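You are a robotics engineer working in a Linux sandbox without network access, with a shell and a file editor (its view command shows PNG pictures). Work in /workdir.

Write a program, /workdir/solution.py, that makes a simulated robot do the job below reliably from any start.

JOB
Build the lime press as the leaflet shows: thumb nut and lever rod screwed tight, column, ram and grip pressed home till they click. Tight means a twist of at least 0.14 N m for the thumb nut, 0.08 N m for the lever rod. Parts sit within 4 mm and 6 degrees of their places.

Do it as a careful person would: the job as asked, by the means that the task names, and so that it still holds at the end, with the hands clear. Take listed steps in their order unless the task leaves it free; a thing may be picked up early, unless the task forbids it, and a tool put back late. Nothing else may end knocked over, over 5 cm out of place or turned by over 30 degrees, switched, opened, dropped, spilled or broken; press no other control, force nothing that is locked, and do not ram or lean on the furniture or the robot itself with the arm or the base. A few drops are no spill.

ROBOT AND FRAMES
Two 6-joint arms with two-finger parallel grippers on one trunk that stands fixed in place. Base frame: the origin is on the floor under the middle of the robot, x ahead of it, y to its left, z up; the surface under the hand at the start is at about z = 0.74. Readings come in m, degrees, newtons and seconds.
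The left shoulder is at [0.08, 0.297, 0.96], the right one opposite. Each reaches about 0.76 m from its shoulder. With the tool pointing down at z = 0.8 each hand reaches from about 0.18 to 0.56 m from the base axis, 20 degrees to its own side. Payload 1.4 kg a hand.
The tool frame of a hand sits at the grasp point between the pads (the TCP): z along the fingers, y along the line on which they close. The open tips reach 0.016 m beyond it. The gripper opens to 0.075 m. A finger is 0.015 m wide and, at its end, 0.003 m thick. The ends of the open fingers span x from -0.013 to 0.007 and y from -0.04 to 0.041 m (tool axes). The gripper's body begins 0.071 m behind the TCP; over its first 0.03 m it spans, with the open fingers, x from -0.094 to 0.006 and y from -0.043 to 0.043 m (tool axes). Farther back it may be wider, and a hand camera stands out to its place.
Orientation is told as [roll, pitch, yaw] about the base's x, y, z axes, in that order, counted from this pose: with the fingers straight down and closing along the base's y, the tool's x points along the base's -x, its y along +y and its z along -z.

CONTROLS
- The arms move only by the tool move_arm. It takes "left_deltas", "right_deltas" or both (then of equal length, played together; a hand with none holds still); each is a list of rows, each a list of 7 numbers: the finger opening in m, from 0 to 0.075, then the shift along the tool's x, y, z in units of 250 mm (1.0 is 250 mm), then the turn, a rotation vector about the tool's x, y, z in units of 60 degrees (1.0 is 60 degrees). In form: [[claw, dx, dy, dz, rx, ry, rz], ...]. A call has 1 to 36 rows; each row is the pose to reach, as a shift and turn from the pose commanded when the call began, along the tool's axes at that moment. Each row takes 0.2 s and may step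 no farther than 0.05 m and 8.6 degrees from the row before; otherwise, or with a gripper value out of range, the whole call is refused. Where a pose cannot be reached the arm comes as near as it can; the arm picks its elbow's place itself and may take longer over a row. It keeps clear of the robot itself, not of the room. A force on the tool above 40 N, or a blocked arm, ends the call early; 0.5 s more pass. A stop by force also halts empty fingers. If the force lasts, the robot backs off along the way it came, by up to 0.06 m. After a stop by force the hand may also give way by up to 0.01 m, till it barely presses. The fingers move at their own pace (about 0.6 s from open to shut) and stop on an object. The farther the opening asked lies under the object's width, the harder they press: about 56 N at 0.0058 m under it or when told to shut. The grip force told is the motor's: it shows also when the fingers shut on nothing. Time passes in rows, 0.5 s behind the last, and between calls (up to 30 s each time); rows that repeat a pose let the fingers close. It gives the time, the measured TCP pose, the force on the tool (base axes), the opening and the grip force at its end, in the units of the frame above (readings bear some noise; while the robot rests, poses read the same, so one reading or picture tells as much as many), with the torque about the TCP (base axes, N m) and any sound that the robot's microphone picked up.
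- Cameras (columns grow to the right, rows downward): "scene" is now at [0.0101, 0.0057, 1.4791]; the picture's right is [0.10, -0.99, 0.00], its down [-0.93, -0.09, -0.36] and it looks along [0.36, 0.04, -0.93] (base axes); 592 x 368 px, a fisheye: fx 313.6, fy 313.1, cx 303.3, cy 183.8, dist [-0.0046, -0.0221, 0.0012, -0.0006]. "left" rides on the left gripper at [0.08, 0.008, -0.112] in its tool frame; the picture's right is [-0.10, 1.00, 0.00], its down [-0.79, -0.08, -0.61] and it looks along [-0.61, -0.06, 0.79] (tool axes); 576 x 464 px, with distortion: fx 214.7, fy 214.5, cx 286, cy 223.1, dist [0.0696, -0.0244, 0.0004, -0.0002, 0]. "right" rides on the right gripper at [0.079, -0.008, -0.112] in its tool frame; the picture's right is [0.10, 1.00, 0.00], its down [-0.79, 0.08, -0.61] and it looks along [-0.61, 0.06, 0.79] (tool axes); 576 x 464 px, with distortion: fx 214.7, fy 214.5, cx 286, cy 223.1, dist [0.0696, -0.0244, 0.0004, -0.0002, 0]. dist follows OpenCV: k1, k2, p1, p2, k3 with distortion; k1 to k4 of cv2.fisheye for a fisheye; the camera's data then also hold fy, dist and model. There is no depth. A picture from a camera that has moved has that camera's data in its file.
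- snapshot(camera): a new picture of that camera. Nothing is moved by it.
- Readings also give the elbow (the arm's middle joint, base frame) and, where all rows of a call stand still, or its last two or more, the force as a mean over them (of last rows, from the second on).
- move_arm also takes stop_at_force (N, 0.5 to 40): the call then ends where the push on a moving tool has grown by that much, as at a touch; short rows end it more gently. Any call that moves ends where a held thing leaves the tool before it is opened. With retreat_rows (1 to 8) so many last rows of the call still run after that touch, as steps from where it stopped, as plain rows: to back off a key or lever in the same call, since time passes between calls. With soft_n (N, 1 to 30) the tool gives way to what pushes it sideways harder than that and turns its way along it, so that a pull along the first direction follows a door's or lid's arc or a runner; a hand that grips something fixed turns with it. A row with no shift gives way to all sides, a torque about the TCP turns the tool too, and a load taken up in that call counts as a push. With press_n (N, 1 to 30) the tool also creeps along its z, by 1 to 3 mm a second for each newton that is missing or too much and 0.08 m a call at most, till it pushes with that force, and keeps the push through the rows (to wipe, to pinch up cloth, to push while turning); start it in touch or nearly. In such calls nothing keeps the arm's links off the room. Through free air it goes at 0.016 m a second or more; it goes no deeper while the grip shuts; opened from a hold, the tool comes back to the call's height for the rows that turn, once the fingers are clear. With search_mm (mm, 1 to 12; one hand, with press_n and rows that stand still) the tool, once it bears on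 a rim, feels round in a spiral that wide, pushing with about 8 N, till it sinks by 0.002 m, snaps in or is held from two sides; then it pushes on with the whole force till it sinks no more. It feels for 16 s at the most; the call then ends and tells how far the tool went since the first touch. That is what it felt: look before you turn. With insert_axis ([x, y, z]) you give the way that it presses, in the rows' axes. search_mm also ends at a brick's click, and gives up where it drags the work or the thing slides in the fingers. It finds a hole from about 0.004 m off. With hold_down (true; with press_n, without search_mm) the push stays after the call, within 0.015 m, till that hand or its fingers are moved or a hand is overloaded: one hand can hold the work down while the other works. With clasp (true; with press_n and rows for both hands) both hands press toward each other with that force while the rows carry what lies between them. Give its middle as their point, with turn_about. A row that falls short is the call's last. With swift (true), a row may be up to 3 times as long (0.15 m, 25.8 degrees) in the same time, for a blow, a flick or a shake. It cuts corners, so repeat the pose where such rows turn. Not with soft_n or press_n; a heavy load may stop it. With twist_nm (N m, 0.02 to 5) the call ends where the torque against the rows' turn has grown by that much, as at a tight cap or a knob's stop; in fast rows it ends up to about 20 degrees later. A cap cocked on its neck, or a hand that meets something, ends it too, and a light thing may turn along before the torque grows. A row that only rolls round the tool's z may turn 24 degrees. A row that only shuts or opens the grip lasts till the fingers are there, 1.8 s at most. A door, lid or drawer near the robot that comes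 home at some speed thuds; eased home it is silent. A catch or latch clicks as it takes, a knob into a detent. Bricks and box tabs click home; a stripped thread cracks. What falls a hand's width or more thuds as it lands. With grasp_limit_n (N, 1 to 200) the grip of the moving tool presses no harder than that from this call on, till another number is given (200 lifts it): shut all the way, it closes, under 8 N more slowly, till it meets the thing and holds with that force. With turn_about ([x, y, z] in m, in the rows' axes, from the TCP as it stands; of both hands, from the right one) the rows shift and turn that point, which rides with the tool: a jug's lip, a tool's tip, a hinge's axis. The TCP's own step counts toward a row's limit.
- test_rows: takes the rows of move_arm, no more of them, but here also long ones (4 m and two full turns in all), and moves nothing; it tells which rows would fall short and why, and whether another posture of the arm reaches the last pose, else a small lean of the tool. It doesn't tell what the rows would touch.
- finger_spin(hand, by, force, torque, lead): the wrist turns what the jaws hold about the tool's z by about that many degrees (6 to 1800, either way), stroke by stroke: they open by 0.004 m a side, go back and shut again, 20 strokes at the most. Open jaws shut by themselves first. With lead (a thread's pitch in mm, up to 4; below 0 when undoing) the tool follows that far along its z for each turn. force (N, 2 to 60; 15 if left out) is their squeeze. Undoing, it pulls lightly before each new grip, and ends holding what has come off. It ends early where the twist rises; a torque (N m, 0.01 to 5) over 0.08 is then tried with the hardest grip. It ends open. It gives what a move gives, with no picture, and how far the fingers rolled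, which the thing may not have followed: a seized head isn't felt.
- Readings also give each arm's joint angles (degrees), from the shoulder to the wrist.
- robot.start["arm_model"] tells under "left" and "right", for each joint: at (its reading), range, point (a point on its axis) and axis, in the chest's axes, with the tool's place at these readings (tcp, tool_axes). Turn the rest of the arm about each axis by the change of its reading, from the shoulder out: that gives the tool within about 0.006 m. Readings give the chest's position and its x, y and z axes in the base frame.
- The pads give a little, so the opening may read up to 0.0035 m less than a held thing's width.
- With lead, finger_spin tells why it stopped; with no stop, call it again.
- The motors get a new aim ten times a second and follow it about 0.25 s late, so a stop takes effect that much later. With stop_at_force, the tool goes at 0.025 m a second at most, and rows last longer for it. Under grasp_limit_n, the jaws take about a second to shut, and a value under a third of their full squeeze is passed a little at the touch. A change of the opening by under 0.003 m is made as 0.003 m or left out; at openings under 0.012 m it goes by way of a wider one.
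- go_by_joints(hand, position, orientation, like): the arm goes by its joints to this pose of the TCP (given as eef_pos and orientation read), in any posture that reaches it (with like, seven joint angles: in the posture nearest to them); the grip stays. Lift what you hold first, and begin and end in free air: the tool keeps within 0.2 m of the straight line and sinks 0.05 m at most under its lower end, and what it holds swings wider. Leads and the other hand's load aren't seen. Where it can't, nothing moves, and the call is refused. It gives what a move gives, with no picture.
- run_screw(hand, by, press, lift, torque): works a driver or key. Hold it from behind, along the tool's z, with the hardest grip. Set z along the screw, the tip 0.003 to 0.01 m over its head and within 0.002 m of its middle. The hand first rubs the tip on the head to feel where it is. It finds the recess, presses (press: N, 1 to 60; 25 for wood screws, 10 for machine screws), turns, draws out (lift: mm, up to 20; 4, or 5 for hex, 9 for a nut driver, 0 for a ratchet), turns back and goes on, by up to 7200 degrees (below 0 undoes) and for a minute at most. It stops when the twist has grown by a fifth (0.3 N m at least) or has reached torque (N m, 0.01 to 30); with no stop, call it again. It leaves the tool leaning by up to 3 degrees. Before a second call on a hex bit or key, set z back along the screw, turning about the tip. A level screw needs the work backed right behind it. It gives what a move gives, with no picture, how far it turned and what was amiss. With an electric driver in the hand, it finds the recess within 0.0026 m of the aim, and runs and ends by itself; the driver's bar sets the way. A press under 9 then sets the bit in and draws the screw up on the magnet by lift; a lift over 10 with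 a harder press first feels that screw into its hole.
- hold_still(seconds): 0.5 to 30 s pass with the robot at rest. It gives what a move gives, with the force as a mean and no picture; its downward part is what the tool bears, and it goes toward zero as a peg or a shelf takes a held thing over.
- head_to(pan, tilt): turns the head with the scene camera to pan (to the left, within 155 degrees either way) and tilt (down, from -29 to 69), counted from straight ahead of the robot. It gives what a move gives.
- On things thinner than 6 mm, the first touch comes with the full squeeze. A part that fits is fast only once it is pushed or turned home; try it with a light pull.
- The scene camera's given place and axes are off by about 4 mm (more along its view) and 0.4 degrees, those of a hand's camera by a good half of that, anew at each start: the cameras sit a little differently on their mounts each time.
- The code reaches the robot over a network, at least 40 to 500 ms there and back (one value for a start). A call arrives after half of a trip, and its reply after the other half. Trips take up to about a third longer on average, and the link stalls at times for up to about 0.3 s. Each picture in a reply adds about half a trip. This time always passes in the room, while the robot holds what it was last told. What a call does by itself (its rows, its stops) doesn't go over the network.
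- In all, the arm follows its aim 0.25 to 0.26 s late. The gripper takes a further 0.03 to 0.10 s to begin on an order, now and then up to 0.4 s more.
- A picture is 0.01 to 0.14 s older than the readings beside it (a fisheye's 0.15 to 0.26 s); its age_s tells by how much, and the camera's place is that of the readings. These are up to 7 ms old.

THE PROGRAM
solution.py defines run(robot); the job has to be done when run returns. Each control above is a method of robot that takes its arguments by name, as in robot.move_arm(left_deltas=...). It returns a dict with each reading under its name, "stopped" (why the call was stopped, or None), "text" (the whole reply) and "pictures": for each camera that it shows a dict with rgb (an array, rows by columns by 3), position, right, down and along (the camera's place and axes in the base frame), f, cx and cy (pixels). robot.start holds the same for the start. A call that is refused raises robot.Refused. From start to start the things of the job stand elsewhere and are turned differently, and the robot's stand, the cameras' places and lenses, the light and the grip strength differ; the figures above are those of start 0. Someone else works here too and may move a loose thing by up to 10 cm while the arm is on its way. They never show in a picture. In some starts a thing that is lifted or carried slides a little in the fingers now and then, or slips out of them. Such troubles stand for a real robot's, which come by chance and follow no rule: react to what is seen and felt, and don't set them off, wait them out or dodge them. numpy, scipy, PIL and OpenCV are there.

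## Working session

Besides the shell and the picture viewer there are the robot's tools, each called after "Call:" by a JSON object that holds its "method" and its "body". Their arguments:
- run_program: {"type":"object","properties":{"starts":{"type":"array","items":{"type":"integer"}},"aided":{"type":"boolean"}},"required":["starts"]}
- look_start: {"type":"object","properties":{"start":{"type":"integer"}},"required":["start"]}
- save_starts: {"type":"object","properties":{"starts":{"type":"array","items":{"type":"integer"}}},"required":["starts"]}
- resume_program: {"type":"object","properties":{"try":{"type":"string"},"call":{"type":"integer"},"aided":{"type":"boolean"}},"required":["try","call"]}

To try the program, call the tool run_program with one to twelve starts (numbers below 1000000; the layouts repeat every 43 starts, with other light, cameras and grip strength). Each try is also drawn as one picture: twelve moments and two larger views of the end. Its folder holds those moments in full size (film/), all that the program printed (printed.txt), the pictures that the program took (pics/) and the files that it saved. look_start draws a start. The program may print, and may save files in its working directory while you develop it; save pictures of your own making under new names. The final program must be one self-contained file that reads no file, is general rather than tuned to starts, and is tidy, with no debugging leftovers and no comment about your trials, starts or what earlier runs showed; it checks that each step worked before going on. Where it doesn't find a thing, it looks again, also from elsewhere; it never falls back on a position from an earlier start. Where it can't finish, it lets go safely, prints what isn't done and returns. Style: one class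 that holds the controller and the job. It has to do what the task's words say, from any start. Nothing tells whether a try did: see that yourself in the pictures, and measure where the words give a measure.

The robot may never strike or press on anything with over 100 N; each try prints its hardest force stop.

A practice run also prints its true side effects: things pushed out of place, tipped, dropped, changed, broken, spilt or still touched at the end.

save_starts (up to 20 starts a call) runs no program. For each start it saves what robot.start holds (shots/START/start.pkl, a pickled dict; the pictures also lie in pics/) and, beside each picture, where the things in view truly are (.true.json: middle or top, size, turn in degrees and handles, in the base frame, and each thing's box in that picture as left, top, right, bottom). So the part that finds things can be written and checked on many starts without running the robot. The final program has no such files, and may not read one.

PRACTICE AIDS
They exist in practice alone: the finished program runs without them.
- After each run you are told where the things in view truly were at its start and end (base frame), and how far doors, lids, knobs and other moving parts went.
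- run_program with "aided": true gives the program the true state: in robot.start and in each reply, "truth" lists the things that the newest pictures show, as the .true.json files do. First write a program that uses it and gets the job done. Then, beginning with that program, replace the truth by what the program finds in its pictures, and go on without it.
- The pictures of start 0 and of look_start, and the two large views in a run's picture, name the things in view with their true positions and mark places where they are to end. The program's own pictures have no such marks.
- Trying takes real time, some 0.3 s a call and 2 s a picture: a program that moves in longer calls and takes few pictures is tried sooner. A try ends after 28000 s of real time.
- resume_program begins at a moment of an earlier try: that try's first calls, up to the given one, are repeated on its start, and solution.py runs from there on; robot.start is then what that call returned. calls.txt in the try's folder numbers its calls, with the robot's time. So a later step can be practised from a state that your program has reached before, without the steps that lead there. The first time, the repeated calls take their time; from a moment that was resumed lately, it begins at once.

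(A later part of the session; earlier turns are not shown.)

```bash
cd /workdir; sed -n 345,690p src/e_job.py
```

```text
    def pictures(self, arm):
        """Pictures from this hand, and from the other if it watches."""
        return [self.look(camera) for camera in [arm] + [self.other(arm)] * self.other(arm).watching]

    def sight_load(self, arm, touching=False):
        """Measures the held part and its mate; tells whether the pictures bear the result out."""
        held, mate, doubts = arm.held, PARTS[arm.held.name].mate, {}
        if mate not in ("base", "column"):
            play = spread(np.array([0.4, 0.4, 0.2]), np.array([0.3, 0.3, 0.5 if PARTS[mate].symmetry else 0.01]))
            doubts[mate] = carried(play, inv(self.tool(arm)) @ self.things[mate])
        seen = self.check_hold(arm, self.pictures(arm), doubts, touching)
        if "base" not in seen.found and sum(each.count for each in seen.fits["base"]) > 200:
            raise self.lose("base", "the base is not where it was")
        self.believe(seen.places)
        held.cov = seen.doubts[held.name]
        return seen.worth > 0.33

    def height(self, arm):
        """How far the held part is above its seat."""
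        return (self.tool(arm) @ arm.held.pose)[2, 3] - self.seat(arm.held.name)[2, 3]

    def is_over_seat(self, arm):
        return norm((self.tool(arm) @ arm.held.pose - self.seat(arm.held.name))[:2, 3]) < 0.015

    def over_seat(self, arm, height):
        """The tool's pose with the held part this high above its seat."""
        return self.seat(arm.held.name) @ pose(height * UP) @ inv(arm.held.pose)

    def press(self, arm, force, rows=3):
        """Pushes down with this force, without moving aside."""
        push = self.push(arm, force, arm.q)
        arm.heading = np.clip(push / arm.friction, -1, 1) * [0, 1, 1, 0, 0, 0]
        goal = self.holding(arm, arm.q) + push + arm.heading * arm.friction
        self.send(arm, [*np.linspace(arm.aim, goal, rows + 1)[1:], goal])

    def probe(self, arm, aside):
        """Sets the held part down at its mate's mouth."""
        entry = PARTS[arm.held.name].entry
        entering = self.solve(arm, shifted(self.over_seat(arm, entry), aside))
        hover = self.tool(arm, self.dipped(entering, -3.5 * MM))
        self.slide(arm, hover, 0.004)
        self.settle(arm, hover, (hover @ arm.held.pose)[:3, 3], 0.5 * MM)
        self.drive(arm, np.linspace(arm.q, self.dipped(arm.q, self.height(arm) - entry + 4.5 * MM), 5)[1:])

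    def stir(self, arm, aside, radius, force=2.5):
        """Spirals out and back with a light push, so that a part that stands on a rim finds the opening."""
        tool = shifted(self.over_seat(arm, min(PARTS[arm.held.name].entry, self.height(arm))), aside)
        turn = np.linspace(0, 1, 28)[1:]
        reach = radius * np.minimum(0.3 + turn, 6 * (1 - turn))
        path = self.solve(arm, np.array([shifted(tool, r * np.array([np.cos(a), np.sin(a), 0]))
                                         for r, a in zip(reach, 6 * np.pi * turn)]))
        self.drive(arm, path, self.push(arm, force, arm.q))

    def sinks(self, arm):
        """Whether a light push takes the held part well into a deep mate."""
        spec = PARTS[arm.held.name]
        if spec.entry - spec.thread < 0.012:
            return False
        if spec.entry - self.height(arm) < 4 * MM:
            self.press(arm, 3.5)
        return spec.entry - self.height(arm) > 5.5 * MM

    def has_entered(self, arm, depth):
        """Whether a look shows the held part this deep in the mouth of its mate."""
        trim = arm.trim
        self.sight_load(arm, touching=True)
        entered = PARTS[arm.held.name].entry - self.height(arm) > depth
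        arm.trim = arm.trim if entered else trim
        return entered

    def enter(self, arm):
        """Feels the held part into the mouth of its mate; a shallow one that stays high is left to sink by itself."""
        spec = PARTS[arm.held.name]
        for attempt in range(7):
            aside = np.r_[self.random.normal(0, 0.4 * MM * max(0, attempt - 1), 2), 0]
            self.probe(arm, aside)
            if self.sinks(arm):
                return
            if spec.entry < 0.012 and self.has_entered(arm, 3 * MM):
                return
            self.stir(arm, aside, (3 + min(attempt, 2)) * MM)
            if self.sinks(arm) or self.has_entered(arm, 2 * MM if attempt and spec.entry < 0.012 else 3 * MM):
                return
            self.slide(arm, self.over_seat(arm, spec.entry + 6 * MM), 0.004)
            self.sight_load(arm)
        if spec.entry > 0.012:
            raise Trouble(f"the {arm.held.name} does not find its way in")
        self.probe(arm, 0)

    def choose_turn(self, arm):
        """Of the ways in which the held part fits its seat, settles on the one that the arm now reaches best."""
        held, spec = arm.held, PARTS[arm.held.name]
        turns = [upright(0, 0, 0, a * DEG) for a in range(0, 360, 360 // spec.symmetry if spec.symmetry else 15)]
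        holds = [Record(tool=inv(held.pose @ T), opening=min(OPEN, held.width + 0.02), cost=0) for T in turns]
        turn = turns[np.argmax(self.rate(arm, held.name, holds, self.seat(held.name), spec.clear + 0.025))]
        held.pose, held.taken = held.pose @ turn, held.taken @ turn

    def bring(self, arm):
        """Carries the held part over its mate and measures both."""
        spec = PARTS[arm.held.name]
        self.choose_turn(arm)
        self.travel(arm, self.over_seat(arm, spec.clear + 0.025))
        for _ in range(3):
            self.watch(self.other(arm), apply(self.seat(arm.held.name), (spec.clear + 0.015) * UP))
            if self.sight_load(arm):
                break
        else:
            raise Trouble(f"the {arm.held.name} does not show in the hand as it should")
        self.slide(arm, self.over_seat(arm, spec.clear + 0.009), 0.005, learn=True)
        self.sight_load(arm)
        if spec.clear > spec.entry:
            self.slide(arm, self.over_seat(arm, spec.entry + 0.006), 0.005)

    def lower(self, arm):
        """Slides the entered part down to its seat, its catch or its thread, easing it where it sticks."""
        spec, force = PARTS[arm.held.name], 1.5
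        rest = spec.catch + spec.thread
        for _ in range(16):
            height = self.height(arm)
            if height < rest + (1.5 if force < 5 else 4) * MM:
                return
            if force > 7:
                self.sight_load(arm, touching=True)
                self.slide(arm, self.over_seat(arm, max(rest, self.height(arm)) + 2 * MM), 0.004)
                self.stir(arm, 0, 2.5 * MM, 3.5)
                force = 3
                continue
            goal = max(rest, height - (0.012 if spec.entry - height < 0.025 else 0.03))
            self.slide(arm, self.over_seat(arm, goal), 0.006, push=self.push(arm, force, arm.q))
            force += 0.6 * max(0, self.height(arm) - goal) / MM
        if rest or self.height(arm) > 0.02:
            raise Trouble(f"the {arm.held.name} does not slide down")

    def centre(self, arm):
        """Brings a lowered part that has much play in its mate onto the axis of the press."""
        place = self.things["base"] @ PARTS[arm.held.name].seat @ pose(2 * MM * UP)
        for _ in range(4):
            self.slide(arm, place @ inv(arm.held.pose), 0.004)
            self.settle(arm, place @ inv(arm.held.pose), place[:3, 3])
            self.sight_load(arm)
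            if norm((self.tool(arm) @ arm.held.pose - place)[:2, 3]) < MM:
                return

    def click(self, arm):
        """Presses the held part home, harder each time, till it snaps in."""
        self.set_fingers(arm, 0.0, grasp_limit_n=200)
        for force in (9, 14, 19, 24, 30):
            if self.snapped:
                break
            self.press(arm, force)
        self.press(arm, 0)
        if not self.snapped:
            raise Trouble(f"the {arm.held.name} does not click")

    # -------------------------------------------------------------- screwing

    def swung(self, arm, angles, height):
        """Joint angles with the held part over its seat, turned about its axis by each of these angles."""
        seat = self.seat(arm.held.name)
        return self.solve(arm, np.array([seat @ upright(0, 0, height, a) @ inv(arm.held.pose) for a in angles]))

    def swing_room(self, arm):
        """How far the hand can turn with the part to either side."""
        angles = np.arange(-70, 71, 5) * DEG
        q = self.swung(arm, angles, 0.002)
        good = leeway(q) > 8 * DEG
        good[good] = self.clearance(arm, q[good], arm.held.width + 0.014, without=["column", "gear head"]) > 0.006
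        middle = len(angles) // 2
        below, above = np.argmin(np.r_[good[middle - 1::-1], False]), np.argmin(np.r_[good[middle + 1:], False])
        return angles[middle - below], angles[middle + above]

    def turn_of(self, arm):
        return yaw_of(inv(self.seat(arm.held.name)) @ self.tool(arm) @ arm.held.pose)

    def swing(self, arm, goal, force=0):
        """Turns the hand about the part's axis; gives the twist that it feels against tightening."""
        start, height = self.turn_of(arm), max(0, self.unscrewed[arm.held.name])
        path = self.swung(arm, np.linspace(start, goal, 2 + int(abs(goal - start) / (6 * DEG)))[1:], height)
        self.drive(arm, path, np.array([self.push(arm, force, q) for q in path]))
        return self.reply[arm.side + "_moment"][2]

    def regrip(self, arm, angle, squeeze):
        """Lets go of a screw, turns back and takes it anew."""
        self.set_fingers(arm, arm.held.width + 0.014)
        self.swing(arm, angle)
        goal = self.tool(arm, self.swung(arm, [angle], max(0, self.unscrewed[arm.held.name]))[0])
        if norm(self.tool(arm)[:3, 3] - goal[:3, 3]) > 2 * MM:
            bias = arm.bias.copy()
            self.settle(arm, goal, within=1.2 * MM)
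            arm.bias = bias
        self.set_fingers(arm, 0.0, grasp_limit_n=squeeze)
        if abs(self.width(arm) - arm.held.width) > 3.5 * MM:
            raise Trouble(f"the fingers lost the {arm.held.name}")

    def wind(self, arm, goal):
        """Turns the gripped screw on, with a light push till its thread has taken; gives the twist felt."""
        name, start = arm.held.name, self.turn_of(arm)
        felt = self.swing(arm, goal, 1.5 * (PARTS[name].thread - self.unscrewed[name] < LEAD * np.pi))
        self.unscrewed[name] -= LEAD * (start - self.turn_of(arm))
        return felt

    def screw(self, arm):
        """Runs the entered part down its thread stroke by stroke, near the end in small steps, till it is tight."""
        name, spec = arm.held.name, PARTS[arm.held.name]
        low, high = self.swing_room(arm)
        idle, felt = [IDLE_TWIST] * 3, [0] * 25
        self.unscrewed[name] = max(self.unscrewed[name], 0)
        while self.unscrewed[name] > -6 * np.pi * LEAD:
            rising, strokes_end = felt[-1] > 0.07, self.unscrewed[name] / LEAD - (high - low)
            if self.turn_of(arm) < low + 3 * DEG:
                self.regrip(arm, high, 200 if rising or strokes_end < 70 * DEG else 25)
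            step = 3 * DEG if rising else 8 * DEG if strokes_end < 50 * DEG else np.pi
            felt.append(self.wind(arm, max(low, self.turn_of(arm) - step)) - np.median(idle))
            if not rising and felt[-1] < 0.07:
                idle.append(felt[-1] + np.median(idle))
            if min(felt[-2:]) > 2.5 * spec.tight or np.percentile(felt[-25:], 10) > spec.tight:
                print(f"The {name} is tight at {felt[-1]:.2f} N m.")
                return
        raise Trouble(f"the {name} does not get tight")

    # -------------------------------------------------------------- building

    def is_seated(self, arm, name):
        """Measures a part that was let go on the press and tells whether it sits in its place."""
        spec, form, seat = PARTS[name], SHAPES[name], self.things["base"] @ PARTS[name].seat
        doubt = spread(np.array([1.5, 1.5, 2.5]), np.array([3.5, 3.5, 1 if spec.symmetry else 0.01]))
        for attempt in range(3):
            for watcher in (arm, self.other(arm)) if attempt else ():
                self.watch(watcher, apply(seat, form.middle))
            views, tries = self.pictures(arm), []
            for self.things[name] in (seat, self.things[name]):
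                tries.append(self.measure(views, seat, {name: doubt}))
            seen = max(tries, key=lambda seen: sum(each.share for each in seen.fits[name]))
            off = apply(seen.places[name], form.skin) - apply(seat, form.skin)
            centred = norm(off.mean(0)[:2]) < (2.4 if name == "dome" else 5) * MM
            if name in seen.found and centred and abs(off[:, 2].max()) < 3.5 * MM:
                self.believe({**seen.places, name: self.within_play(name, seen.places[name])})
                return True
        self.things[name] = shifted(seat, np.maximum(off.mean(0), (-1, -1, 0)))
        return False

    def install(self, name):
        """Brings a part into its seat, makes it fast if it clicks or screws, and lets go."""
        spec = PARTS[name]
        if "base" in self.lost:
            self.search("base")
        arm = next((arm for arm in self.arms.values() if arm.held), None) or self.fetch(name)
        if not arm.held.entered:
            self.bring(arm)
            self.enter(arm)
            arm.held.entered = True
        self.lower(arm)
        if name == "dome":
            self.centre(arm)
        if spec.catch:
            self.click(arm)
        if spec.thread:
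            self.screw(arm)
        self.release(arm, self.tool(arm) @ arm.held.pose, 0.05)
        if not self.is_seated(arm, name):
            if not (spec.catch or spec.thread):
                raise Trouble(f"the {name} does not sit in its place")
            self.things[name] = self.seat(name)
        self.built[name], self.snapped = inv(self.things["base"]) @ self.things[name], False

    def check_grip(self, arm):
        """Shuts the fingers on what they should hold; opens them if that is gone, or if they hold nothing."""
        held = arm.held
        if held:
            self.set_fingers(arm, 0.0, grasp_limit_n=PARTS[held.name].squeeze)
        if held and self.width(arm) < min(held.width / 2, 7 * MM):
            self.things[held.name] = self.dropped_in(held.name) if self.is_over_seat(arm) else held.source
            arm.held = None
            if not held.entered:
                self.lost.add(held.name)
        if not arm.held and not arm.opening:
            self.set_fingers(arm, min(OPEN, (held.width if held else self.width(arm)) + 0.02))

    def recover(self, arm):
        """Brings an arm into a safe state after trouble; after the second with one hold, it gives that hold up."""
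        self.mishaps.append((arm.side, self.tool(arm)))
        self.check_grip(arm)
        held = arm.held
        if held:
            held.troubles += 1
        if held and held.entered:
            with contextlib.suppress(Trouble):
                self.sight_load(arm, touching=True)
            spec, height = PARTS[held.name], self.height(arm)
            if "base" in self.lost or held.troubles > 1 and height < spec.catch + spec.thread + 4 * MM:
                self.release(arm, self.dropped_in(held.name))
            elif held.troubles > 2 and height < spec.entry - 8 * MM:
                self.release(arm, self.tool(arm) @ held.pose)
            elif held.troubles > 1:
                self.slide(arm, self.over_seat(arm, spec.clear + 0.02), 0.006)
                held.entered = False
            return
        if self.clearance(arm, arm.q[None], load=self.load(arm))[0] < 0.012 or self.strain(arm) > TOUCH:
            self.back_off(arm, 0.045)
        if held and held.troubles > 1 and held.racked is None:
            self.put_back(arm)
            self.lost.add(held.name)

    def persist(self, step, *arguments):
        """Tries a step several times, putting things in order after each failure."""
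        for tries_left in range(7, -1, -1):
            try:
                return step(*arguments)
            except Exception as trouble:
                if not tries_left:
                    raise
                print("Trouble:", trouble)
                for arm in self.arms.values():
                        self.recover(arm)

    def leave(self, arm):
        """Lets go of what the hand still holds, where it cannot fall, and clears the way."""
        self.check_grip(arm)
        if arm.held and arm.held.entered:
            self.release(arm, self.tool(arm) @ arm.held.pose)
        elif arm.held:
            self.put_back(arm)
        self.park(arm)

    def build(self):
        """Does the whole job, or tells what is left of it."""
        try:
            self.survey()
            for name in PARTS:
                if name not in self.racked:
                    self.persist(self.fetch, name, True)
            for name in PARTS:
                self.persist(self.install, name)
            print("The press is built.")
        except Exception as trouble:
            print(f"Giving up, because {trouble}. Not fitted:", ", ".join(n for n in PARTS if n not in self.built))
        for arm in self.arms.values():
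                self.persist(self.leave, arm)
```

```bash
cd /workdir; sed -n 262,296p runs/046_start248*/log.txt | cut -c1-220; sed -n 322,345p runs/046_start248*/log.txt | cut -c1-200
```

```text
   swing 9 h 0.06 [11.0 -1.1 1.8 -0.5 -2.6 10.9] M 0.31 [6.4, -3.3, 0.6] w 0.0313 [0.0 0.0 1.0] yaw 26 tilt 0
   swing 9 h 0.06 [11.0 -1.1 1.8 -0.5 -2.6 10.9] M 0.32 [5.9, -3.3, 0.1] w 0.0313 [0.0 0.0 1.0] yaw 26 tilt 0
   swing 9 h 0.06 [11.0 -1.1 1.8 -0.5 -2.6 10.9] M 0.35 [4.8, -3.0, 0.4] w 0.0313 [0.0 0.0 1.0] yaw 26 tilt 0
   swing 9 h 0.06 [11.0 -1.1 1.8 -0.5 -2.6 10.9] M 0.33 [6.2, -2.5, 0.9] w 0.0313 [0.0 0.0 1.0] yaw 26 tilt 0
   swing tight
   tight 913 0.06 0.33
   seated nut True [-0.6 -0.1 0.8 0.3 2.0 -0.0] true [0.0 0.0 1.0] yaw 26 tilt 0 P50/469 nu48/100 P55/345 nu61/113 P48/494 nu46/101 P55/345 nu48/112
== state nut 917 t 2113.6
--- ram  right (0, 35, 0) score 4.9 stop None cpu 0.3 t 2113.6
   part 920 ram error [-0.4 -1.0 0.5] -> [0.2 -2.4 -0.1] P0/0 ho54/392 ra48/106
   load 931  est [-4.2 -3.6 80.3 -0.2 -1.4 0.1] true [-4.0 -3.0 80.0] yaw 91 tilt 2 ba58/373 ba40/257 ra72/96 ra53/81 ge65/306 ge43/309 worth 0.65
   load 934  est [0.3 -0.9 65.9 0.3 -1.7 -0.0] true [0.0 -1.0 66.0] yaw 91 tilt 2 ba56/403 ba41/257 ra69/96 ra47/81 ge63/300 ge44/309 worth 0.55
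   probe 945 [0.5 -0.3 55.5 0.7 -1.0 -0.2] F [-1.1, -0.1, 1.5] w 0.017
   press 3.5 946 [-2.6 -2.8 42.4 -0.6 0.3 -0.1] F [-0.8, -1.5, -0.8] w 0.017
== state ramin 946 t 2169.6
   lowered 948 [-1.3 -1.7 0.7 -0.2 -0.7 0.0] F [2.5, 3.2, 2.1] w 0.017
   press 9 950 [-2.2 -2.6 -1.5 -0.6 -0.4 0.1] F [0.3, 0.4, 8.4] w 0.0167
   >> 951 ['heard: snap']
   press 14 951 [-3.7 -3.8 -4.2 -0.9 -0.0 0.2] F [-0.5, -1.1, 12.6] w 0.0167
   press 0 952 [-1.8 -1.8 -0.4 -0.5 -0.4 0.1] F [-3.4, -5.7, -4.0] w 0.0167
   seated ram True [1.0 -0.8 -0.1 -0.1 -1.7 -0.0] true [0.0 0.0 0.0] yaw 92 tilt 2 P56/398 ra61/76 P41/408 ra46/83 P56/398 ra60/77 P41/407 ra46/83
== state ram 956 t 2181.5
--- rod  right (0, 35, 0) score 4.4 stop None cpu 0.3 t 2181.5
   part 959 rod error [0.7 -2.8 -0.1] -> [0.5 -2.1 -0.1] P0/0 ho53/332 ro48/98
   >> 967 ['stopped in row 8 (right hand): the held thing left the tool; the commanded pose is now the measured one']
!!! trouble 968 the right arm fell short: stopped in row 8 (right hand): the held thing left the tool; the commanded pose is now the measured one
== state trouble 968 t 2207.8
   HOLD 973 2 rod same [-0.8 -1.3 -1.9 0.5 -0.4 -0.2] error [-3.0 -0.9 56.3] 6 ba48/349 ba37/365 ro49/42 ro41/44 ge52/317 ge39/319 worth 0.41
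   load 973  est [12.6 -3.8 49.1 0.2 -4.2 -1.3] true [12.0 -3.0 -7.3] yaw 86 tilt 6 ba48/349 ba37/365 ro49/42 ro41/44 ge52/317 ge39/319 worth 0.41
   HOLD 976 2 rod slid [30.2 0.5 48.1 0.2 -7.1 -0.1] error [0.2 0.9 0.2] 7 ba53/322 ba41/367 ro55/98 ro34/66 ge62/260 ge40/318 worth 0.47
   load 976  est [20.9 10.2 -11.1 7.5 -9.0 -0.7] true [13.0 3.0 -12.3] yaw 86 tilt 7 ba53/322 ba41/367 ro55/98 ro34/66 ge62/260 ge40/318 worth 0.47
   probe 985 [-4.1 3.1 17.4 0.9 -1.0 0.5] F [-3.6, -3.6, -1.7] w 0.0092
   press 3.5 986 [-3.9 3.3 17.0 1.0 -1.1 0.6] F [-2.3, -1.6, 4.6] w 0.0092
!!! trouble 986 SVD did not converge
== state trouble 986 t 2247.2
    try: return super().send(arm, aims, **options)
                ~~~~~~~~~~~~^^^^^^^^^^^^^^^^^^^^^^
  File "solution.py", line 1006, in send
    change = untwist(inv(chain(last)[6]) @ chain(aim)[6])
  File "solution.py", line 50, in untwist
    return np.r_[T[:3, 3], Rotation.from_matrix(T[:3, :3]).as_rotvec()]
                           ~~~~~~~~~~~~~~~~~~~~^^^^^^^^^^^
  File "scipy/spatial/transform/_rotation.pyx", line 1159, in scipy.spatial.transform._rotation.Rotation.from_matrix
    u, s, vh = gufunc(a, signature=signature)
               ~~~~~~^^^^^^^^^^^^^^^^^^^^^^^^
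    raise LinAlgError("SVD did not converge")
numpy.linalg.LinAlgError: SVD did not converge

!!! trouble 987 the right arm cannot reach that far
== state trouble 987 t 2248.3
!!! trouble 988 the right arm cannot reach that far
== state trouble 988 t 2249.4
!!! trouble 989 the right arm cannot reach that far
== state trouble 989 t 2250.6
!!! trouble 990 the right arm cannot reach that far
== state trouble 990 t 2251.7
!!! trouble 991 the right arm cannot reach that far
```

```bash
cd /workdir; sed -n 345,400p runs/046_start248*/log.txt | cut -c1-200; grep -n "def is_pinched" -A14 src/*.py; grep -n '"rod"\|"holder"\|"ram"\|"column"' -A2 src/b_shapes.py
```

```text
!!! trouble 991 the right arm cannot reach that far
== state trouble 991 t 2252.8
   >> 996 ['heard: thud, thud', 'stopped in row 12 (right hand): the held thing left the tool; the commanded pose is now the measured one']
!!! trouble 997 the right arm fell short: stopped in row 12 (right hand): the held thing left the tool; the commanded pose is now the measured one
== state trouble 997 t 2269.0
Trouble: no clear way for the right arm
Trouble: the cup is not where it was
Trouble: the ring arm is not where it was
Trouble: the strainer is not where it was
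Trouble: the dome is not where it was
Trouble: the sleeve is not where it was
Trouble: the gear head is not where it was
Trouble: the fingers do not get round the gear head
Trouble: the nut is not where it was
Trouble: the fingers missed the nut
Trouble: the fingers lost the nut
The nut is tight at 0.28 N m.
Trouble: the right arm fell short: stopped in row 8 (right hand): the held thing left the tool; the commanded pose is now the measured one
Trouble: SVD did not converge
CRASH
Trouble: the right arm cannot reach that far
Trouble: the right arm cannot reach that far
Trouble: the right arm cannot reach that far
Trouble: the right arm cannot reach that far
Trouble: the right arm cannot reach that far
Giving up, because the right arm cannot reach that far. Not fitted: rod, grip
Trouble: the right arm fell short: stopped in row 12 (right hand): the held thing left the tool; the commanded pose is now the measured one

== state end 1000 t 2277.3
END 2277.3 {'column': '[0.0 0.0 -0.0] yaw 0 tilt 0', 'cup': '[0.0 0.0 0.0] yaw 38 tilt 0', 'ring arm': '[0.0 0.0 -1.0] yaw 0 tilt 1', 'funnel': '[1.0 0.0 0.0] yaw -60 tilt 1', 'strainer': '[1.0 -1.0 -
src/b_shapes.py:308:def is_pinched(form, T, opening):
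src/b_shapes.py-309-    """Whether a shape at this pose in the tool frame still lies against the pads."""
src/b_shapes.py-310-    pad = [(x, opening / 2, z) for z in np.arange(-20, 19, 2) * MM
src/b_shapes.py-311-           for x in np.arange(np.interp(-z, -FINGER[:, 0], FINGER[:, 1]), 6.1 * MM, 2 * MM)]
src/b_shapes.py-312-    return distance(form.solids, apply(inv(T), pad)).min() < 2.5 * MM
206:    "holder": shape(
207-        [box(105, 34, 0, 14), box(14.8, 14.8, 14, 54, -72), cone(22, 22, 14, 36, -6),
208-         cone(9.7, 9.7, 14, 40, 48), cone(9.7, 9.7, 14, 36, 88)],
--
213:    "column": shape(
214-        [box(9, 9, 0, 184), box(13, 13, 72, 80), cone(4, 4, 184, 198)],
215-        [corners(9, 2, 72), corners(9, 80, 182), square(9, 1), square(13, 72), square(13, 80), corners(13, 72, 80),
--
247:    "ram": shape(
248-        turned((4.9, 0), (4.9, 72.2), (8.9, 72.2), (8.9, 83.8), (6.9, 86)),
249-        [circle(8.9, 72.2), circle(8.9, 83.8), circle(6.9, 86), circle(3.6, 0)]),
250:    "rod": shape(
251-        turned((4, 0), (4, 26), (8, 26), (8, 56), (4.8, 56), (4.8, 96), (3.2, 98)),
252-        [circle(8, 26), circle(8, 56), circle(3.2, 98), circle(3.2, 0)]),
```

```bash
cd /workdir; grep -h "HOLD.*slid" runs/0[234]*/log.txt | awk '{print $4, $6,$7,$8}' | tr -d '[]' | awk '{d=sqrt($2*$2+$4*$4); if (d>15) print $1, int(d)}' | sort | uniq -c; ls runs/0[234]*/log.txt | wc -l; grep -c "left the tool" runs/0[234]*/log.txt | awk -F: '$2>0' | wc -l; grep -n "!!!\|^---\|>>" runs/046_start37/log.txt | cut -c1-200
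```

```text
      1 column 36
      1 column 39
      1 column 46
      1 column 50
      1 column 51
      1 cup 18
      6 grip 15
      2 grip 16
      1 grip 18
      1 grip 19
      1 rod 17
      1 rod 46
      1 rod 56
      3 sleeve 23
      1 strainer 15
      1 strainer 16
152
36
3:--- column  left (1, 35, 0) score 5.5 stop None cpu 0.2 t 135.2
13:   >> 82 ['heard: snap']
22:--- cup  right (0, 35, 0) score 5.7 stop None cpu 0.5 t 258.9
24:!!! trouble 115 the cup is not where it was
29:--- cup  left (0, -12, 0) score 4.4 stop None cpu 0.4 t 315.0
45:--- ring arm  left (0, 45, 0) score 3.6 stop None cpu 0.1 t 420.3
47:!!! trouble 182 the ring arm is not where it was
52:--- ring arm  left (0, 15, 270) score 2.7 stop [519.1 477.5 0.0 0.0] cpu 1.1 t 473.5
56:--- ring arm  left (1, 45, 0) score 4.2 stop None cpu 0.1 t 512.6
65:--- funnel  right (0, 25, 0) score 4.6 stop None cpu 0.4 t 566.7
81:--- strainer  left (0, 25, 0) score 4.9 stop None cpu 0.4 t 681.1
83:!!! trouble 305 the strainer is not where it was
88:--- strainer  left (0, -22, 0) score 3.0 stop None cpu 0.5 t 732.3
111:--- dome  right (0, 45, 0) score 5.1 stop None cpu 1.2 t 872.7
113:!!! trouble 388 the dome is not where it was
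118:--- dome  left (0, -30, 0) score 2.9 stop None cpu 0.9 t 928.9
124:--- dome  left (0, -30, 0) score 2.8 stop None cpu 0.9 t 964.0
141:--- sleeve  left (0, 25, 0) score 5.3 stop None cpu 0.1 t 1067.0
143:!!! trouble 484 the sleeve is not where it was
148:!!! trouble 530 neither hand can bring the sleeve to its place
153:--- sleeve  right (0, 0, 0) score 3.3 stop [323.4 -41.4 0.0 0.0] cpu 0.6 t 1451.5
155:!!! trouble 578 the sleeve is not where it was
160:--- sleeve  right (0, 0, 0) score 2.4 stop [323.4 -41.4 0.0 0.0] cpu 0.5 t 1644.6
162:!!! trouble 627 the sleeve is not where it was
167:--- sleeve  left (0, -22, 0) score 2.3 stop [286.2 429.7 0.0 0.0] cpu 0.4 t 1803.3
171:--- sleeve  left (0, 25, 0) score 5.3 stop None cpu 0.1 t 1847.9
185:--- gear head  left (0, 25, 0) score 5.5 stop None cpu 0.1 t 1959.5
187:!!! trouble 747 the gear head is not where it was
192:--- gear head  left (0, -12, 0) score 3.8 stop [488.3 268.5 0.0 0.0] cpu 1.0 t 2009.6
196:--- gear head  left (0, 25, 0) score 5.3 stop None cpu 0.1 t 2061.5
198:   >> 793 ['stopped in row 3 (left hand): the held thing left the tool; the commanded pose is now the measured one']
199:!!! trouble 794 the left arm fell short: stopped in row 3 (left hand): the held thing left the tool; the commanded pose is now the measured one
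204:--- gear head  left (0, 25, 0) score 5.5 stop None cpu 0.1 t 2125.9
217:--- nut  left (0, 25, 0) score 4.9 stop None cpu 0.4 t 2248.8
219:!!! trouble 862 the nut is not where it was
224:--- nut  right (0, -12, 0) score 2.6 stop [519.4 -259.4 0.0 0.0] cpu 1.0 t 2292.4
229:--- nut  right (0, 45, 0) score 4.1 stop None cpu 0.3 t 2348.8
302:--- ram  right (0, 35, 0) score 4.9 stop None cpu 0.3 t 2792.3
311:   >> 1178 ['heard: snap']
316:--- rod  right (0, 35, 0) score 4.5 stop None cpu 0.4 t 2858.0
360:   >> 1340 ["right hand out of reach, approached as far as the arm can: row 1 (row 1: the arm can't take that pose from this posture; short by 0.0 m and 3.0 degrees)"]
367:--- grip  right (0, 270, 0) score 2.7 stop [519.4 -232.4 88.3 88.3] cpu 4.8 t 3171.8
369:!!! trouble 1376 the grip is not where it was
374:--- grip  right (-90, 0) score 0.0 stop [492.5 -259.4 88.3 88.3] cpu 1.5 t 3226.0
379:--- grip  right (0, 90, 0) score 3.7 stop None cpu 0.4 t 3289.6
390:   >> 1441 ['heard: snap', 'stopped in row 4 (right hand): the arm was blocked; the commanded pose is now the measured one']
391:!!! trouble 1442 the right arm fell short: stopped in row 4 (right hand): the arm was blocked; the commanded pose is now the measured one
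```

```bash
cd /workdir; sed -n 350,410p runs/046_start37/log.txt | cut -c1-330; grep -h -B3 -A12 "HOLD.*rod slid" runs/0[234]*/log.txt | cut -c1-200 | head -70
```

```text
   swing 6 h 0.01 [0.6 1.2 -0.7 0.1 -1.7 7.1] M 0.15 [3.8, 1.3, 1.1] w 0.0148 [-1.0 0.0 -0.3] yaw 99 tilt 2
   swing 4 h 0.01 [0.6 1.2 -0.7 0.3 -1.8 4.9] M 0.16 [4.2, 1.6, 1.0] w 0.0148 [-2.0 0.0 -0.3] yaw 97 tilt 2
   swing 2 h -0.00 [0.7 1.0 -0.7 0.4 -1.6 3.0] M 0.17 [4.3, 3.4, 0.3] w 0.0148 [-1.0 0.0 -0.3] yaw 95 tilt 2
   swing -0 h -0.01 [1.0 0.8 -0.7 0.5 -1.7 1.0] M 0.18 [4.1, 2.3, 1.4] w 0.0148 [-1.0 -1.0 -0.3] yaw 93 tilt 2
   swing -2 h -0.01 [1.1 1.1 -0.6 0.4 -1.7 -0.8] M 0.20 [0.8, -1.1, 0.3] w 0.0148 [-2.0 0.0 -0.3] yaw 91 tilt 2
   swing -4 h -0.02 [1.1 1.0 -0.5 0.4 -1.7 -2.7] M 0.17 [2.6, 2.0, 0.1] w 0.0148 [-2.0 0.0 -0.3] yaw 89 tilt 2
   swing -6 h -0.02 [1.2 0.9 -0.5 0.4 -1.8 -3.9] M 0.33 [2.9, 0.9, 1.1] w 0.0148 [-2.0 0.0 -0.3] yaw 88 tilt 2
   swing -7 h -0.03 [1.1 0.9 -0.0 0.2 -2.0 -5.0] M 0.50 [6.5, 2.8, 1.4] w 0.0148 [-2.0 0.0 -0.3] yaw 88 tilt 1
   swing tight
   tight 1339 -0.03 0.5
   >> 1340 ["right hand out of reach, approached as far as the arm can: row 1 (row 1: the arm can't take that pose from this posture; short by 0.0 m and 3.0 degrees)"]
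   seated rod True [1.5 1.5 0.6 2.0 -2.0 0.0] true [-1.0 -1.0 -0.3] yaw 89 tilt 2 P55/334 ro61/110 P45/327 ro47/89 P54/335 ro62/110 P45/327 ro45/89
== state rod 1344 t 3106.2
   part 1347 grip error [0.1 -0.1 -0.4] -> [0.1 -0.5 -0.4] P51/313 gr79/77 P51/313 gr48/77
   press 0 1371 [-204.7 116.9 -228.8 82.3 58.5 -83.6] F [2.5, 4.3, -0.2] w 0.0452
   put down 1373 grip
#### exiled grip [209.8 163.2] (-90, 0)
--- grip  right (0, 270, 0) score 2.7 stop [519.4 -232.4 88.3 88.3] cpu 4.8 t 3171.8
   part 1376 grip error [49.1 -234.1 -0.4] -> [49.1 -234.1 -0.4] P70/56 gr12/70 P70/56 gr12/83
!!! trouble 1376 the grip is not where it was
== state trouble 1376 t 3189.5
   search grip 1376 [49.1 -234.1 -0.4]
== state search 1376 t 3189.5
   found [-1.2 0.7 -0.4] tilt 88 true tilt 87 grip~0.74 grip~0.44 grip~0.74 grip~0.74 grip~0.45 grip~0.74 grip~0.35 grip~0.32 grip~0.09
--- grip  right (-90, 0) score 0.0 stop [492.5 -259.4 88.3 88.3] cpu 1.5 t 3226.0
   part 1388 grip error [-1.2 0.7 -0.4] -> [-1.3 0.8 -0.4] P0/0 gr74/77 P0/0 gr59/78
   HOLD 1397 1 grip slid [-4.1 -0.0 5.9 0.2 -1.9 0.0] error [1.6 -0.3 -6.5] 86 ba0/0 gr76/40 worth 0.76
   press 0 1412 [74.5 -311.5 -231.7 0.5 88.0 -0.3] F [0.2, 0.3, 0.4] w 0.0452
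   put down 1414 grip
--- grip  right (0, 90, 0) score 3.7 stop None cpu 0.4 t 3289.6
   part 1417 grip error [-1.8 8.9 -0.4] -> [-0.8 -1.3 -0.4] P0/0 gr69/89 P0/0 gr44/82
   load 1427  est [2.2 -2.9 77.7 4.0 -4.5 -0.5] true [-1.0 -4.0 78.8] yaw 22 tilt 6 ba0/0 ba50/258 gr62/56 gr80/63 ro50/35 ro41/106 worth 0.71
   load 1430  est [-2.6 -0.7 55.7 2.6 -2.8 0.0] true [-4.0 -2.0 56.8] yaw 22 tilt 4 ba41/38 ba48/258 gr64/59 gr83/68 ro52/74 ro39/108 worth 0.71
   probe 1434 [-1.4 -2.0 37.5 1.1 -1.9 -0.4] F [0.6, -0.9, 1.3] w 0.0217
   stir 1435 [-2.2 -3.5 22.9 0.0 -0.2 -0.2] F [0.1, -0.7, -1.1] w 0.0217
== state gripin 1435 t 3339.6
   lowered 1436 [-1.6 -2.6 5.4 0.8 -1.0 -0.3] F [1.1, 1.4, 2.5] w 0.0217
   press 9 1438 [-2.2 -4.0 -5.1 -0.2 -0.3 -0.5] F [4.5, 3.7, 7.5] w 0.0217
   press 14 1439 [-3.3 -6.0 -10.7 -0.7 0.2 -0.8] F [2.0, 2.7, 13.2] w 0.0217
   press 19 1440 [-3.4 -6.5 -17.7 -1.6 0.9 -0.8] F [2.3, 2.3, 17.2] w 0.0217
   >> 1441 ['heard: snap', 'stopped in row 4 (right hand): the arm was blocked; the commanded pose is now the measured one']
!!! trouble 1442 the right arm fell short: stopped in row 4 (right hand): the arm was blocked; the commanded pose is now the measured one
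== state trouble 1442 t 3348.6
   load 1445 touch est [-1.4 -1.3 -1.1 1.6 -1.6 -0.2] true [-1.0 -6.0 -1.2] yaw 21 tilt 2 ba36/337 ba36/271 gr77/44 gr67/59 ro55/62 ro67/38 worth 0.67
== state gripin 1445 t 3349.7
   lowered 1445 [-1.4 -1.3 -1.1 1.6 -1.6 -0.2] F [-0.6, 0.6, 0.8] w 0.0217
   press 0 1447 [-1.2 -1.0 -0.8 1.6 -1.7 -0.2] F [-0.5, -1.8, -1.3] w 0.0217
   seated grip True [-1.5 -0.5 -1.2 1.9 -1.7 -0.2] true [-1.0 -6.0 -1.2] yaw 21 tilt 2 P47/140 gr72/82 P36/308 gr77/76 P49/126 gr72/82 P36/307 gr76/76
== state grip 1451 t 3359.0
Trouble: the cup is not where it was
Trouble: the ring arm is not where it was
Trouble: the strainer is not where it was
Trouble: the dome is not where it was
Trouble: the sleeve is not where it was
Trouble: neither hand can bring the sleeve to its place
Trouble: the sleeve is not where it was
Trouble: the sleeve is not where it was
Trouble: the gear head is not where it was
Trouble: the left arm fell short: stopped in row 3 (left hand): the held thing left the tool; the commanded pose is now the measured one
Trouble: the nut is not where it was
The nut is tight at 0.54 N m.
== state ram 600 t 1315.2
--- rod  right (0, 25, 0) score 4.6 stop None cpu 0.2 t 1315.2
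   part 603 rod error [-0.9 -0.8 -0.1] -> [-0.9 -0.8 -0.4] holder~0.46 ro39/110
   HOLD 609 rod slid [-0.1 0.2 0.1 -0.9 -7.4 0.4] error [0.5 -1.2 0.6] 1 ro46/73 ro53/65 ro53/65 ro38/90 ro29/114
   load 616  est [-4.5 -6.5 33.9 -0.2 -1.6 -0.6] true [-4.0 -3.0 30.0] yaw 88 tilt 7 P46/344 ro58/65 ge60/276 P35/372 ro29/47 ge43/301
   probe 627 [0.7 0.6 21.8 0.7 -2.0 0.4] F [-0.8, -0.4, 0.5] w 0.0151
   press 3.5 628 [0.4 0.5 13.5 0.3 -1.3 0.4] F [-1.5, 0.2, 0.6] w 0.0151
== state rodin 628 t 1376.5
   lowered 630 [0.8 -0.0 10.3 0.9 -1.8 0.0] F [2.8, 1.3, 7.9] w 0.0151 [1.0 3.0 8.0] yaw 89 tilt 5
   swing -20 h 8.2 [0.7 0.2 11.1 1.5 -1.9 -20.2] M 0.03 w 0.0151 [2.0 2.0 8.0] yaw 69 tilt 4
   swing -20 h 8.0 [-1.1 -1.8 5.5 0.7 -1.2 -19.7] M -0.03 w 0.0152 [-1.0 -1.0 8.0] yaw 6 tilt 1
   swing -20 h 7.7 [-0.3 -1.0 6.0 0.7 -1.5 -20.1] M -0.06 w 0.0153 [-1.0 0.0 7.0] yaw -59 tilt 1
   swing -20 h 7.5 [-0.4 -0.5 5.9 0.9 -1.5 -20.0] M 0.00 w 0.0152 [-1.0 -1.0 7.0] yaw 236 tilt 1
   swing -20 h 7.2 [0.3 -0.5 5.5 0.8 -1.6 -19.7] M 0.05 w 0.0153 [-1.0 -1.0 7.0] yaw 171 tilt 1
   swing -20 h 7.0 [-0.8 -1.6 5.4 0.7 -1.3 -19.9] M 0.03 w 0.0153 [-1.0 -1.0 7.0] yaw 106 tilt 1
   swing -20 h 6.7 [-1.0 -1.6 4.4 0.7 -1.2 -19.9] M 0.05 w 0.0152 [-1.0 -1.0 6.0] yaw 42 tilt 1
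--
== state ram 439 t 958.4
--- rod  right (0, 35, 0) score 4.2 stop None cpu 0.2 t 958.4
   part 442 rod error [0.5 -0.7 -0.1] -> [6.2 -2.4 -0.3] holder~0.41 holder~0.26 holder~0.22 ro46/110
   HOLD 449 rod slid [-0.0 -0.0 0.0 0.0 0.0 0.0] error [7.3 -3.7 0.8] 1 ro60/93 ro60/92 ro58/91 ro42/106 ro35/128
   HOLD 451 rod slid [-0.0 -0.0 0.0 0.0 0.0 0.0] error [2.8 -5.3 1.7] 2 ro63/92 ro66/92 ro56/86 ro38/106 ro32/124
   HOLD 455 rod slid [-0.0 -0.0 0.0 0.0 0.0 0.0] error [3.1 -5.4 2.9] 2 ro56/92 ro52/83 ro53/84 ro43/94 ro34/98
   load 455  est [-0.3 5.6 30.3 1.0 -3.4 0.1] true [-5.0 7.0 26.0] yaw -1 tilt 2 P34/382 ro55/92 ge49/288 P45/424 ro41/45 ge46/272
   probe 466 [1.1 0.7 23.4 1.2 -1.4 0.7] F [0.4, 0.6, 3.3] w 0.0154
   press 3.5 467 [0.9 -1.1 11.5 -0.0 -0.7 0.6] F [0.8, 1.9, 2.7] w 0.0154
== state rodin 467 t 1011.1
   lowered 470 [1.2 -1.0 9.7 0.3 -1.8 0.5] F [-0.7, 0.8, 6.9] w 0.0154 [-2.0 -0.0 8.0] yaw -1 tilt 2
   swing -50 h 8.1 [3.6 -1.4 10.5 1.3 -2.0 -49.3] M 0.00 w 0.0154 [-2.0 -1.0 7.0] yaw -50 tilt 2
   swing -50 h 7.7 [7.2 -1.9 6.5 1.5 -2.3 -50.0] M -0.04 w 0.0152 [-2.0 -1.0 7.0] yaw 209 tilt 2
   swing -50 h 7.3 [7.0 -1.7 7.0 1.7 -2.0 -49.7] M 0.03 w 0.0152 [-2.0 -1.0 6.0] yaw 110 tilt 2
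   swing -50 h 7.0 [7.1 -1.6 3.1 1.2 -1.9 -49.6] M -0.00 w 0.015 [-2.0 -1.0 6.0] yaw 10 tilt 2
   swing -50 h 6.6 [5.9 -1.4 4.8 1.5 -1.9 -49.3] M 0.07 w 0.0152 [-2.0 -1.0 6.0] yaw -89 tilt 2
   swing -50 h 6.2 [6.4 -1.7 0.3 1.1 -1.8 -49.9] M 0.07 w 0.0152 [-2.0 -1.0 5.0] yaw 170 tilt 2
   swing -50 h 5.8 [7.9 -1.7 4.2 1.4 -2.2 -49.9] M 0.02 w 0.0152 [-2.0 -1.0 5.0] yaw 71 tilt 2
--
== state ram 561 t 1005.9
--- rod  right (0, 35, 0) score 4.4 stop None cpu 0.2 t 1005.9
   part 564 rod error [1.2 -0.8 -0.0] -> [0.5 -1.1 -0.2] holder~0.47 ro49/110
   HOLD 577 rod slid [-0.5 -0.2 2.9 0.6 -1.9 -0.4] error [1.2 1.7 0.1] 1 ro54/92 ro54/83 ro63/87 ro39/92 ro35/106
   load 577  est [0.9 0.8 25.4 3.0 -4.2 -0.2] true [-2.0 -0.0 21.7] yaw 137 tilt 1 P45/455 ro54/87 ge58/303 P36/358 ro48/48 ge43/299
   probe 582 [0.8 0.5 17.8 0.0 -2.5 0.0] F [-2.0, -2.6, -1.3] w 0.0151
   press 3.5 583 [0.3 -0.7 5.9 -0.9 -1.8 -0.0] F [2.4, 2.4, 2.7] w 0.0151
== state rodin 583 t 1053.8
   lowered 585 [-0.1 -0.8 4.6 0.3 -2.3 -0.0] F [-3.3, -3.5, 0.6] w 0.0151 [-2.0 -0.0 2.7] yaw 137 tilt 2
   swing -20 h 2.43 [0.0 -1.2 4.7 0.5 -2.2 -19.9] M 0.05 [-4.2, -5.9, -1.1] w 0.0151 [-1.0 -0.0 2.7] yaw 117 tilt 2
   swing regrip hand error [0.1 -0.5 1.7 -0.1 -1.7 24.8] [0.4 -0.2 -0.1]
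   swing -20 h 2.28 [-0.1 -1.3 1.4 0.2 -1.6 -20.1] M 0.07 [-3.9, -5.3, -0.1] w 0.0151 [-1.0 -0.0 2.7] yaw 73 tilt 1
   swing regrip hand error [0.6 0.0 0.9 -0.3 -2.0 24.8] [0.2 0.2 -0.1]
   swing -20 h 2.12 [0.5 -0.8 0.4 0.4 -1.9 -19.9] M 0.06 [-4.0, -5.2, -0.3] w 0.0153 [-1.0 -0.0 1.7] yaw 28 tilt 2
   swing regrip hand error [1.0 0.3 0.9 -0.0 -2.0 24.8] [-0.1 0.0 -0.1]
   swing -20 h 1.96 [0.6 -0.8 0.4 0.3 -2.0 -20.0] M 0.05 [-5.8, -8.0, 0.7] w 0.0151 [-1.0 -0.0 1.7] yaw -17 tilt 2
--
--- rod  right (0, 25, 0) score 5.0 stop None cpu 0.2 t 1062.0
   part 519 rod error [0.2 -1.4 -0.5] -> [-0.3 -0.9 -0.9] P0/0 ho58/293 ro52/97
   load 528  est [-2.9 -3.4 43.0 0.8 -0.6 -0.3] true [-4.0 -4.0 43.7] yaw 75 tilt 1 ba46/285 ba41/401 ro56/70 ro54/59 ge54/278 ge45/299 worth 0.52
   HOLD 531 2 rod slid [-1.2 -0.2 -2.4 -0.2 0.4 0.1] error [0.6 -0.4 2.2] 2 ba44/284 ba42/400 ro58/64 ro55/49 ge53/263 ge45/297 worth 0.53
   load 531  est [-2.3 -0.5 28.9 1.0 -1.2 -0.0] true [-4.0 -1.0 26.7] yaw 75 tilt 2 ba44/284 ba42/400 ro58/64 ro55/49 ge53/263 ge45/297 worth 0.53
   probe 533 [-0.7 -0.4 10.9 0.2 -1.5 -0.0] F [0.0, -0.5, 0.6] w 0.0151
   stir 534 [-0.5 -0.4 4.7 0.1 -1.3 -0.4] F [-1.1, -2.2, -1.7] w 0.0151
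== state rodin 534 t 1109.8
   lowered 537 [-0.1 -0.6 3.3 0.8 -2.0 -0.2] F [-1.8, -1.5, 6.3] w 0.0151
   swing -35 h 2.38 [0.3 -0.1 3.9 1.2 -2.1 -35.1] M 0.07 [-4.9, -6.2, -1.5] w 0.0151 [-1.0 0.0 2.7] yaw 40 tilt 2
   swing -35 h 2.14 [-0.7 -0.1 -0.3 0.8 -1.7 -35.1] M 0.07 [-3.7, -4.6, 0.0] w 0.0151 [-1.0 0.0 2.7] yaw -30 tilt 1
   swing -35 h 1.89 [-0.8 0.3 -0.9 0.9 -1.7 -35.1] M 0.09 [-0.2, -0.6, -1.2] w 0.0151 [-1.0 0.0 1.7] yaw 261 tilt 1
   swing -35 h 1.65 [0.1 -0.1 0.1 0.8 -1.7 -35.0] M 0.06 [-2.6, -3.3, -0.7] w 0.0151 [-1.0 0.0 1.7] yaw 192 tilt 1
   swing -35 h 1.41 [-0.5 0.0 -0.9 1.0 -1.8 -34.9] M 0.06 [-3.0, -3.4, -3.5] w 0.0151 [-1.0 0.0 1.7] yaw 122 tilt 1
   swing -35 h 1.17 [-0.6 -0.2 -1.7 1.1 -1.7 -35.2] M 0.03 [-3.3, -3.7, -3.6] w 0.0151 [-1.0 0.0 0.7] yaw 52 tilt 1
   swing -35 h 0.92 [-0.9 -0.1 -0.7 1.0 -1.7 -34.9] M 0.04 [-3.6, -3.9, -1.2] w 0.0151 [-1.0 0.0 0.7] yaw -18 tilt 1
--
```

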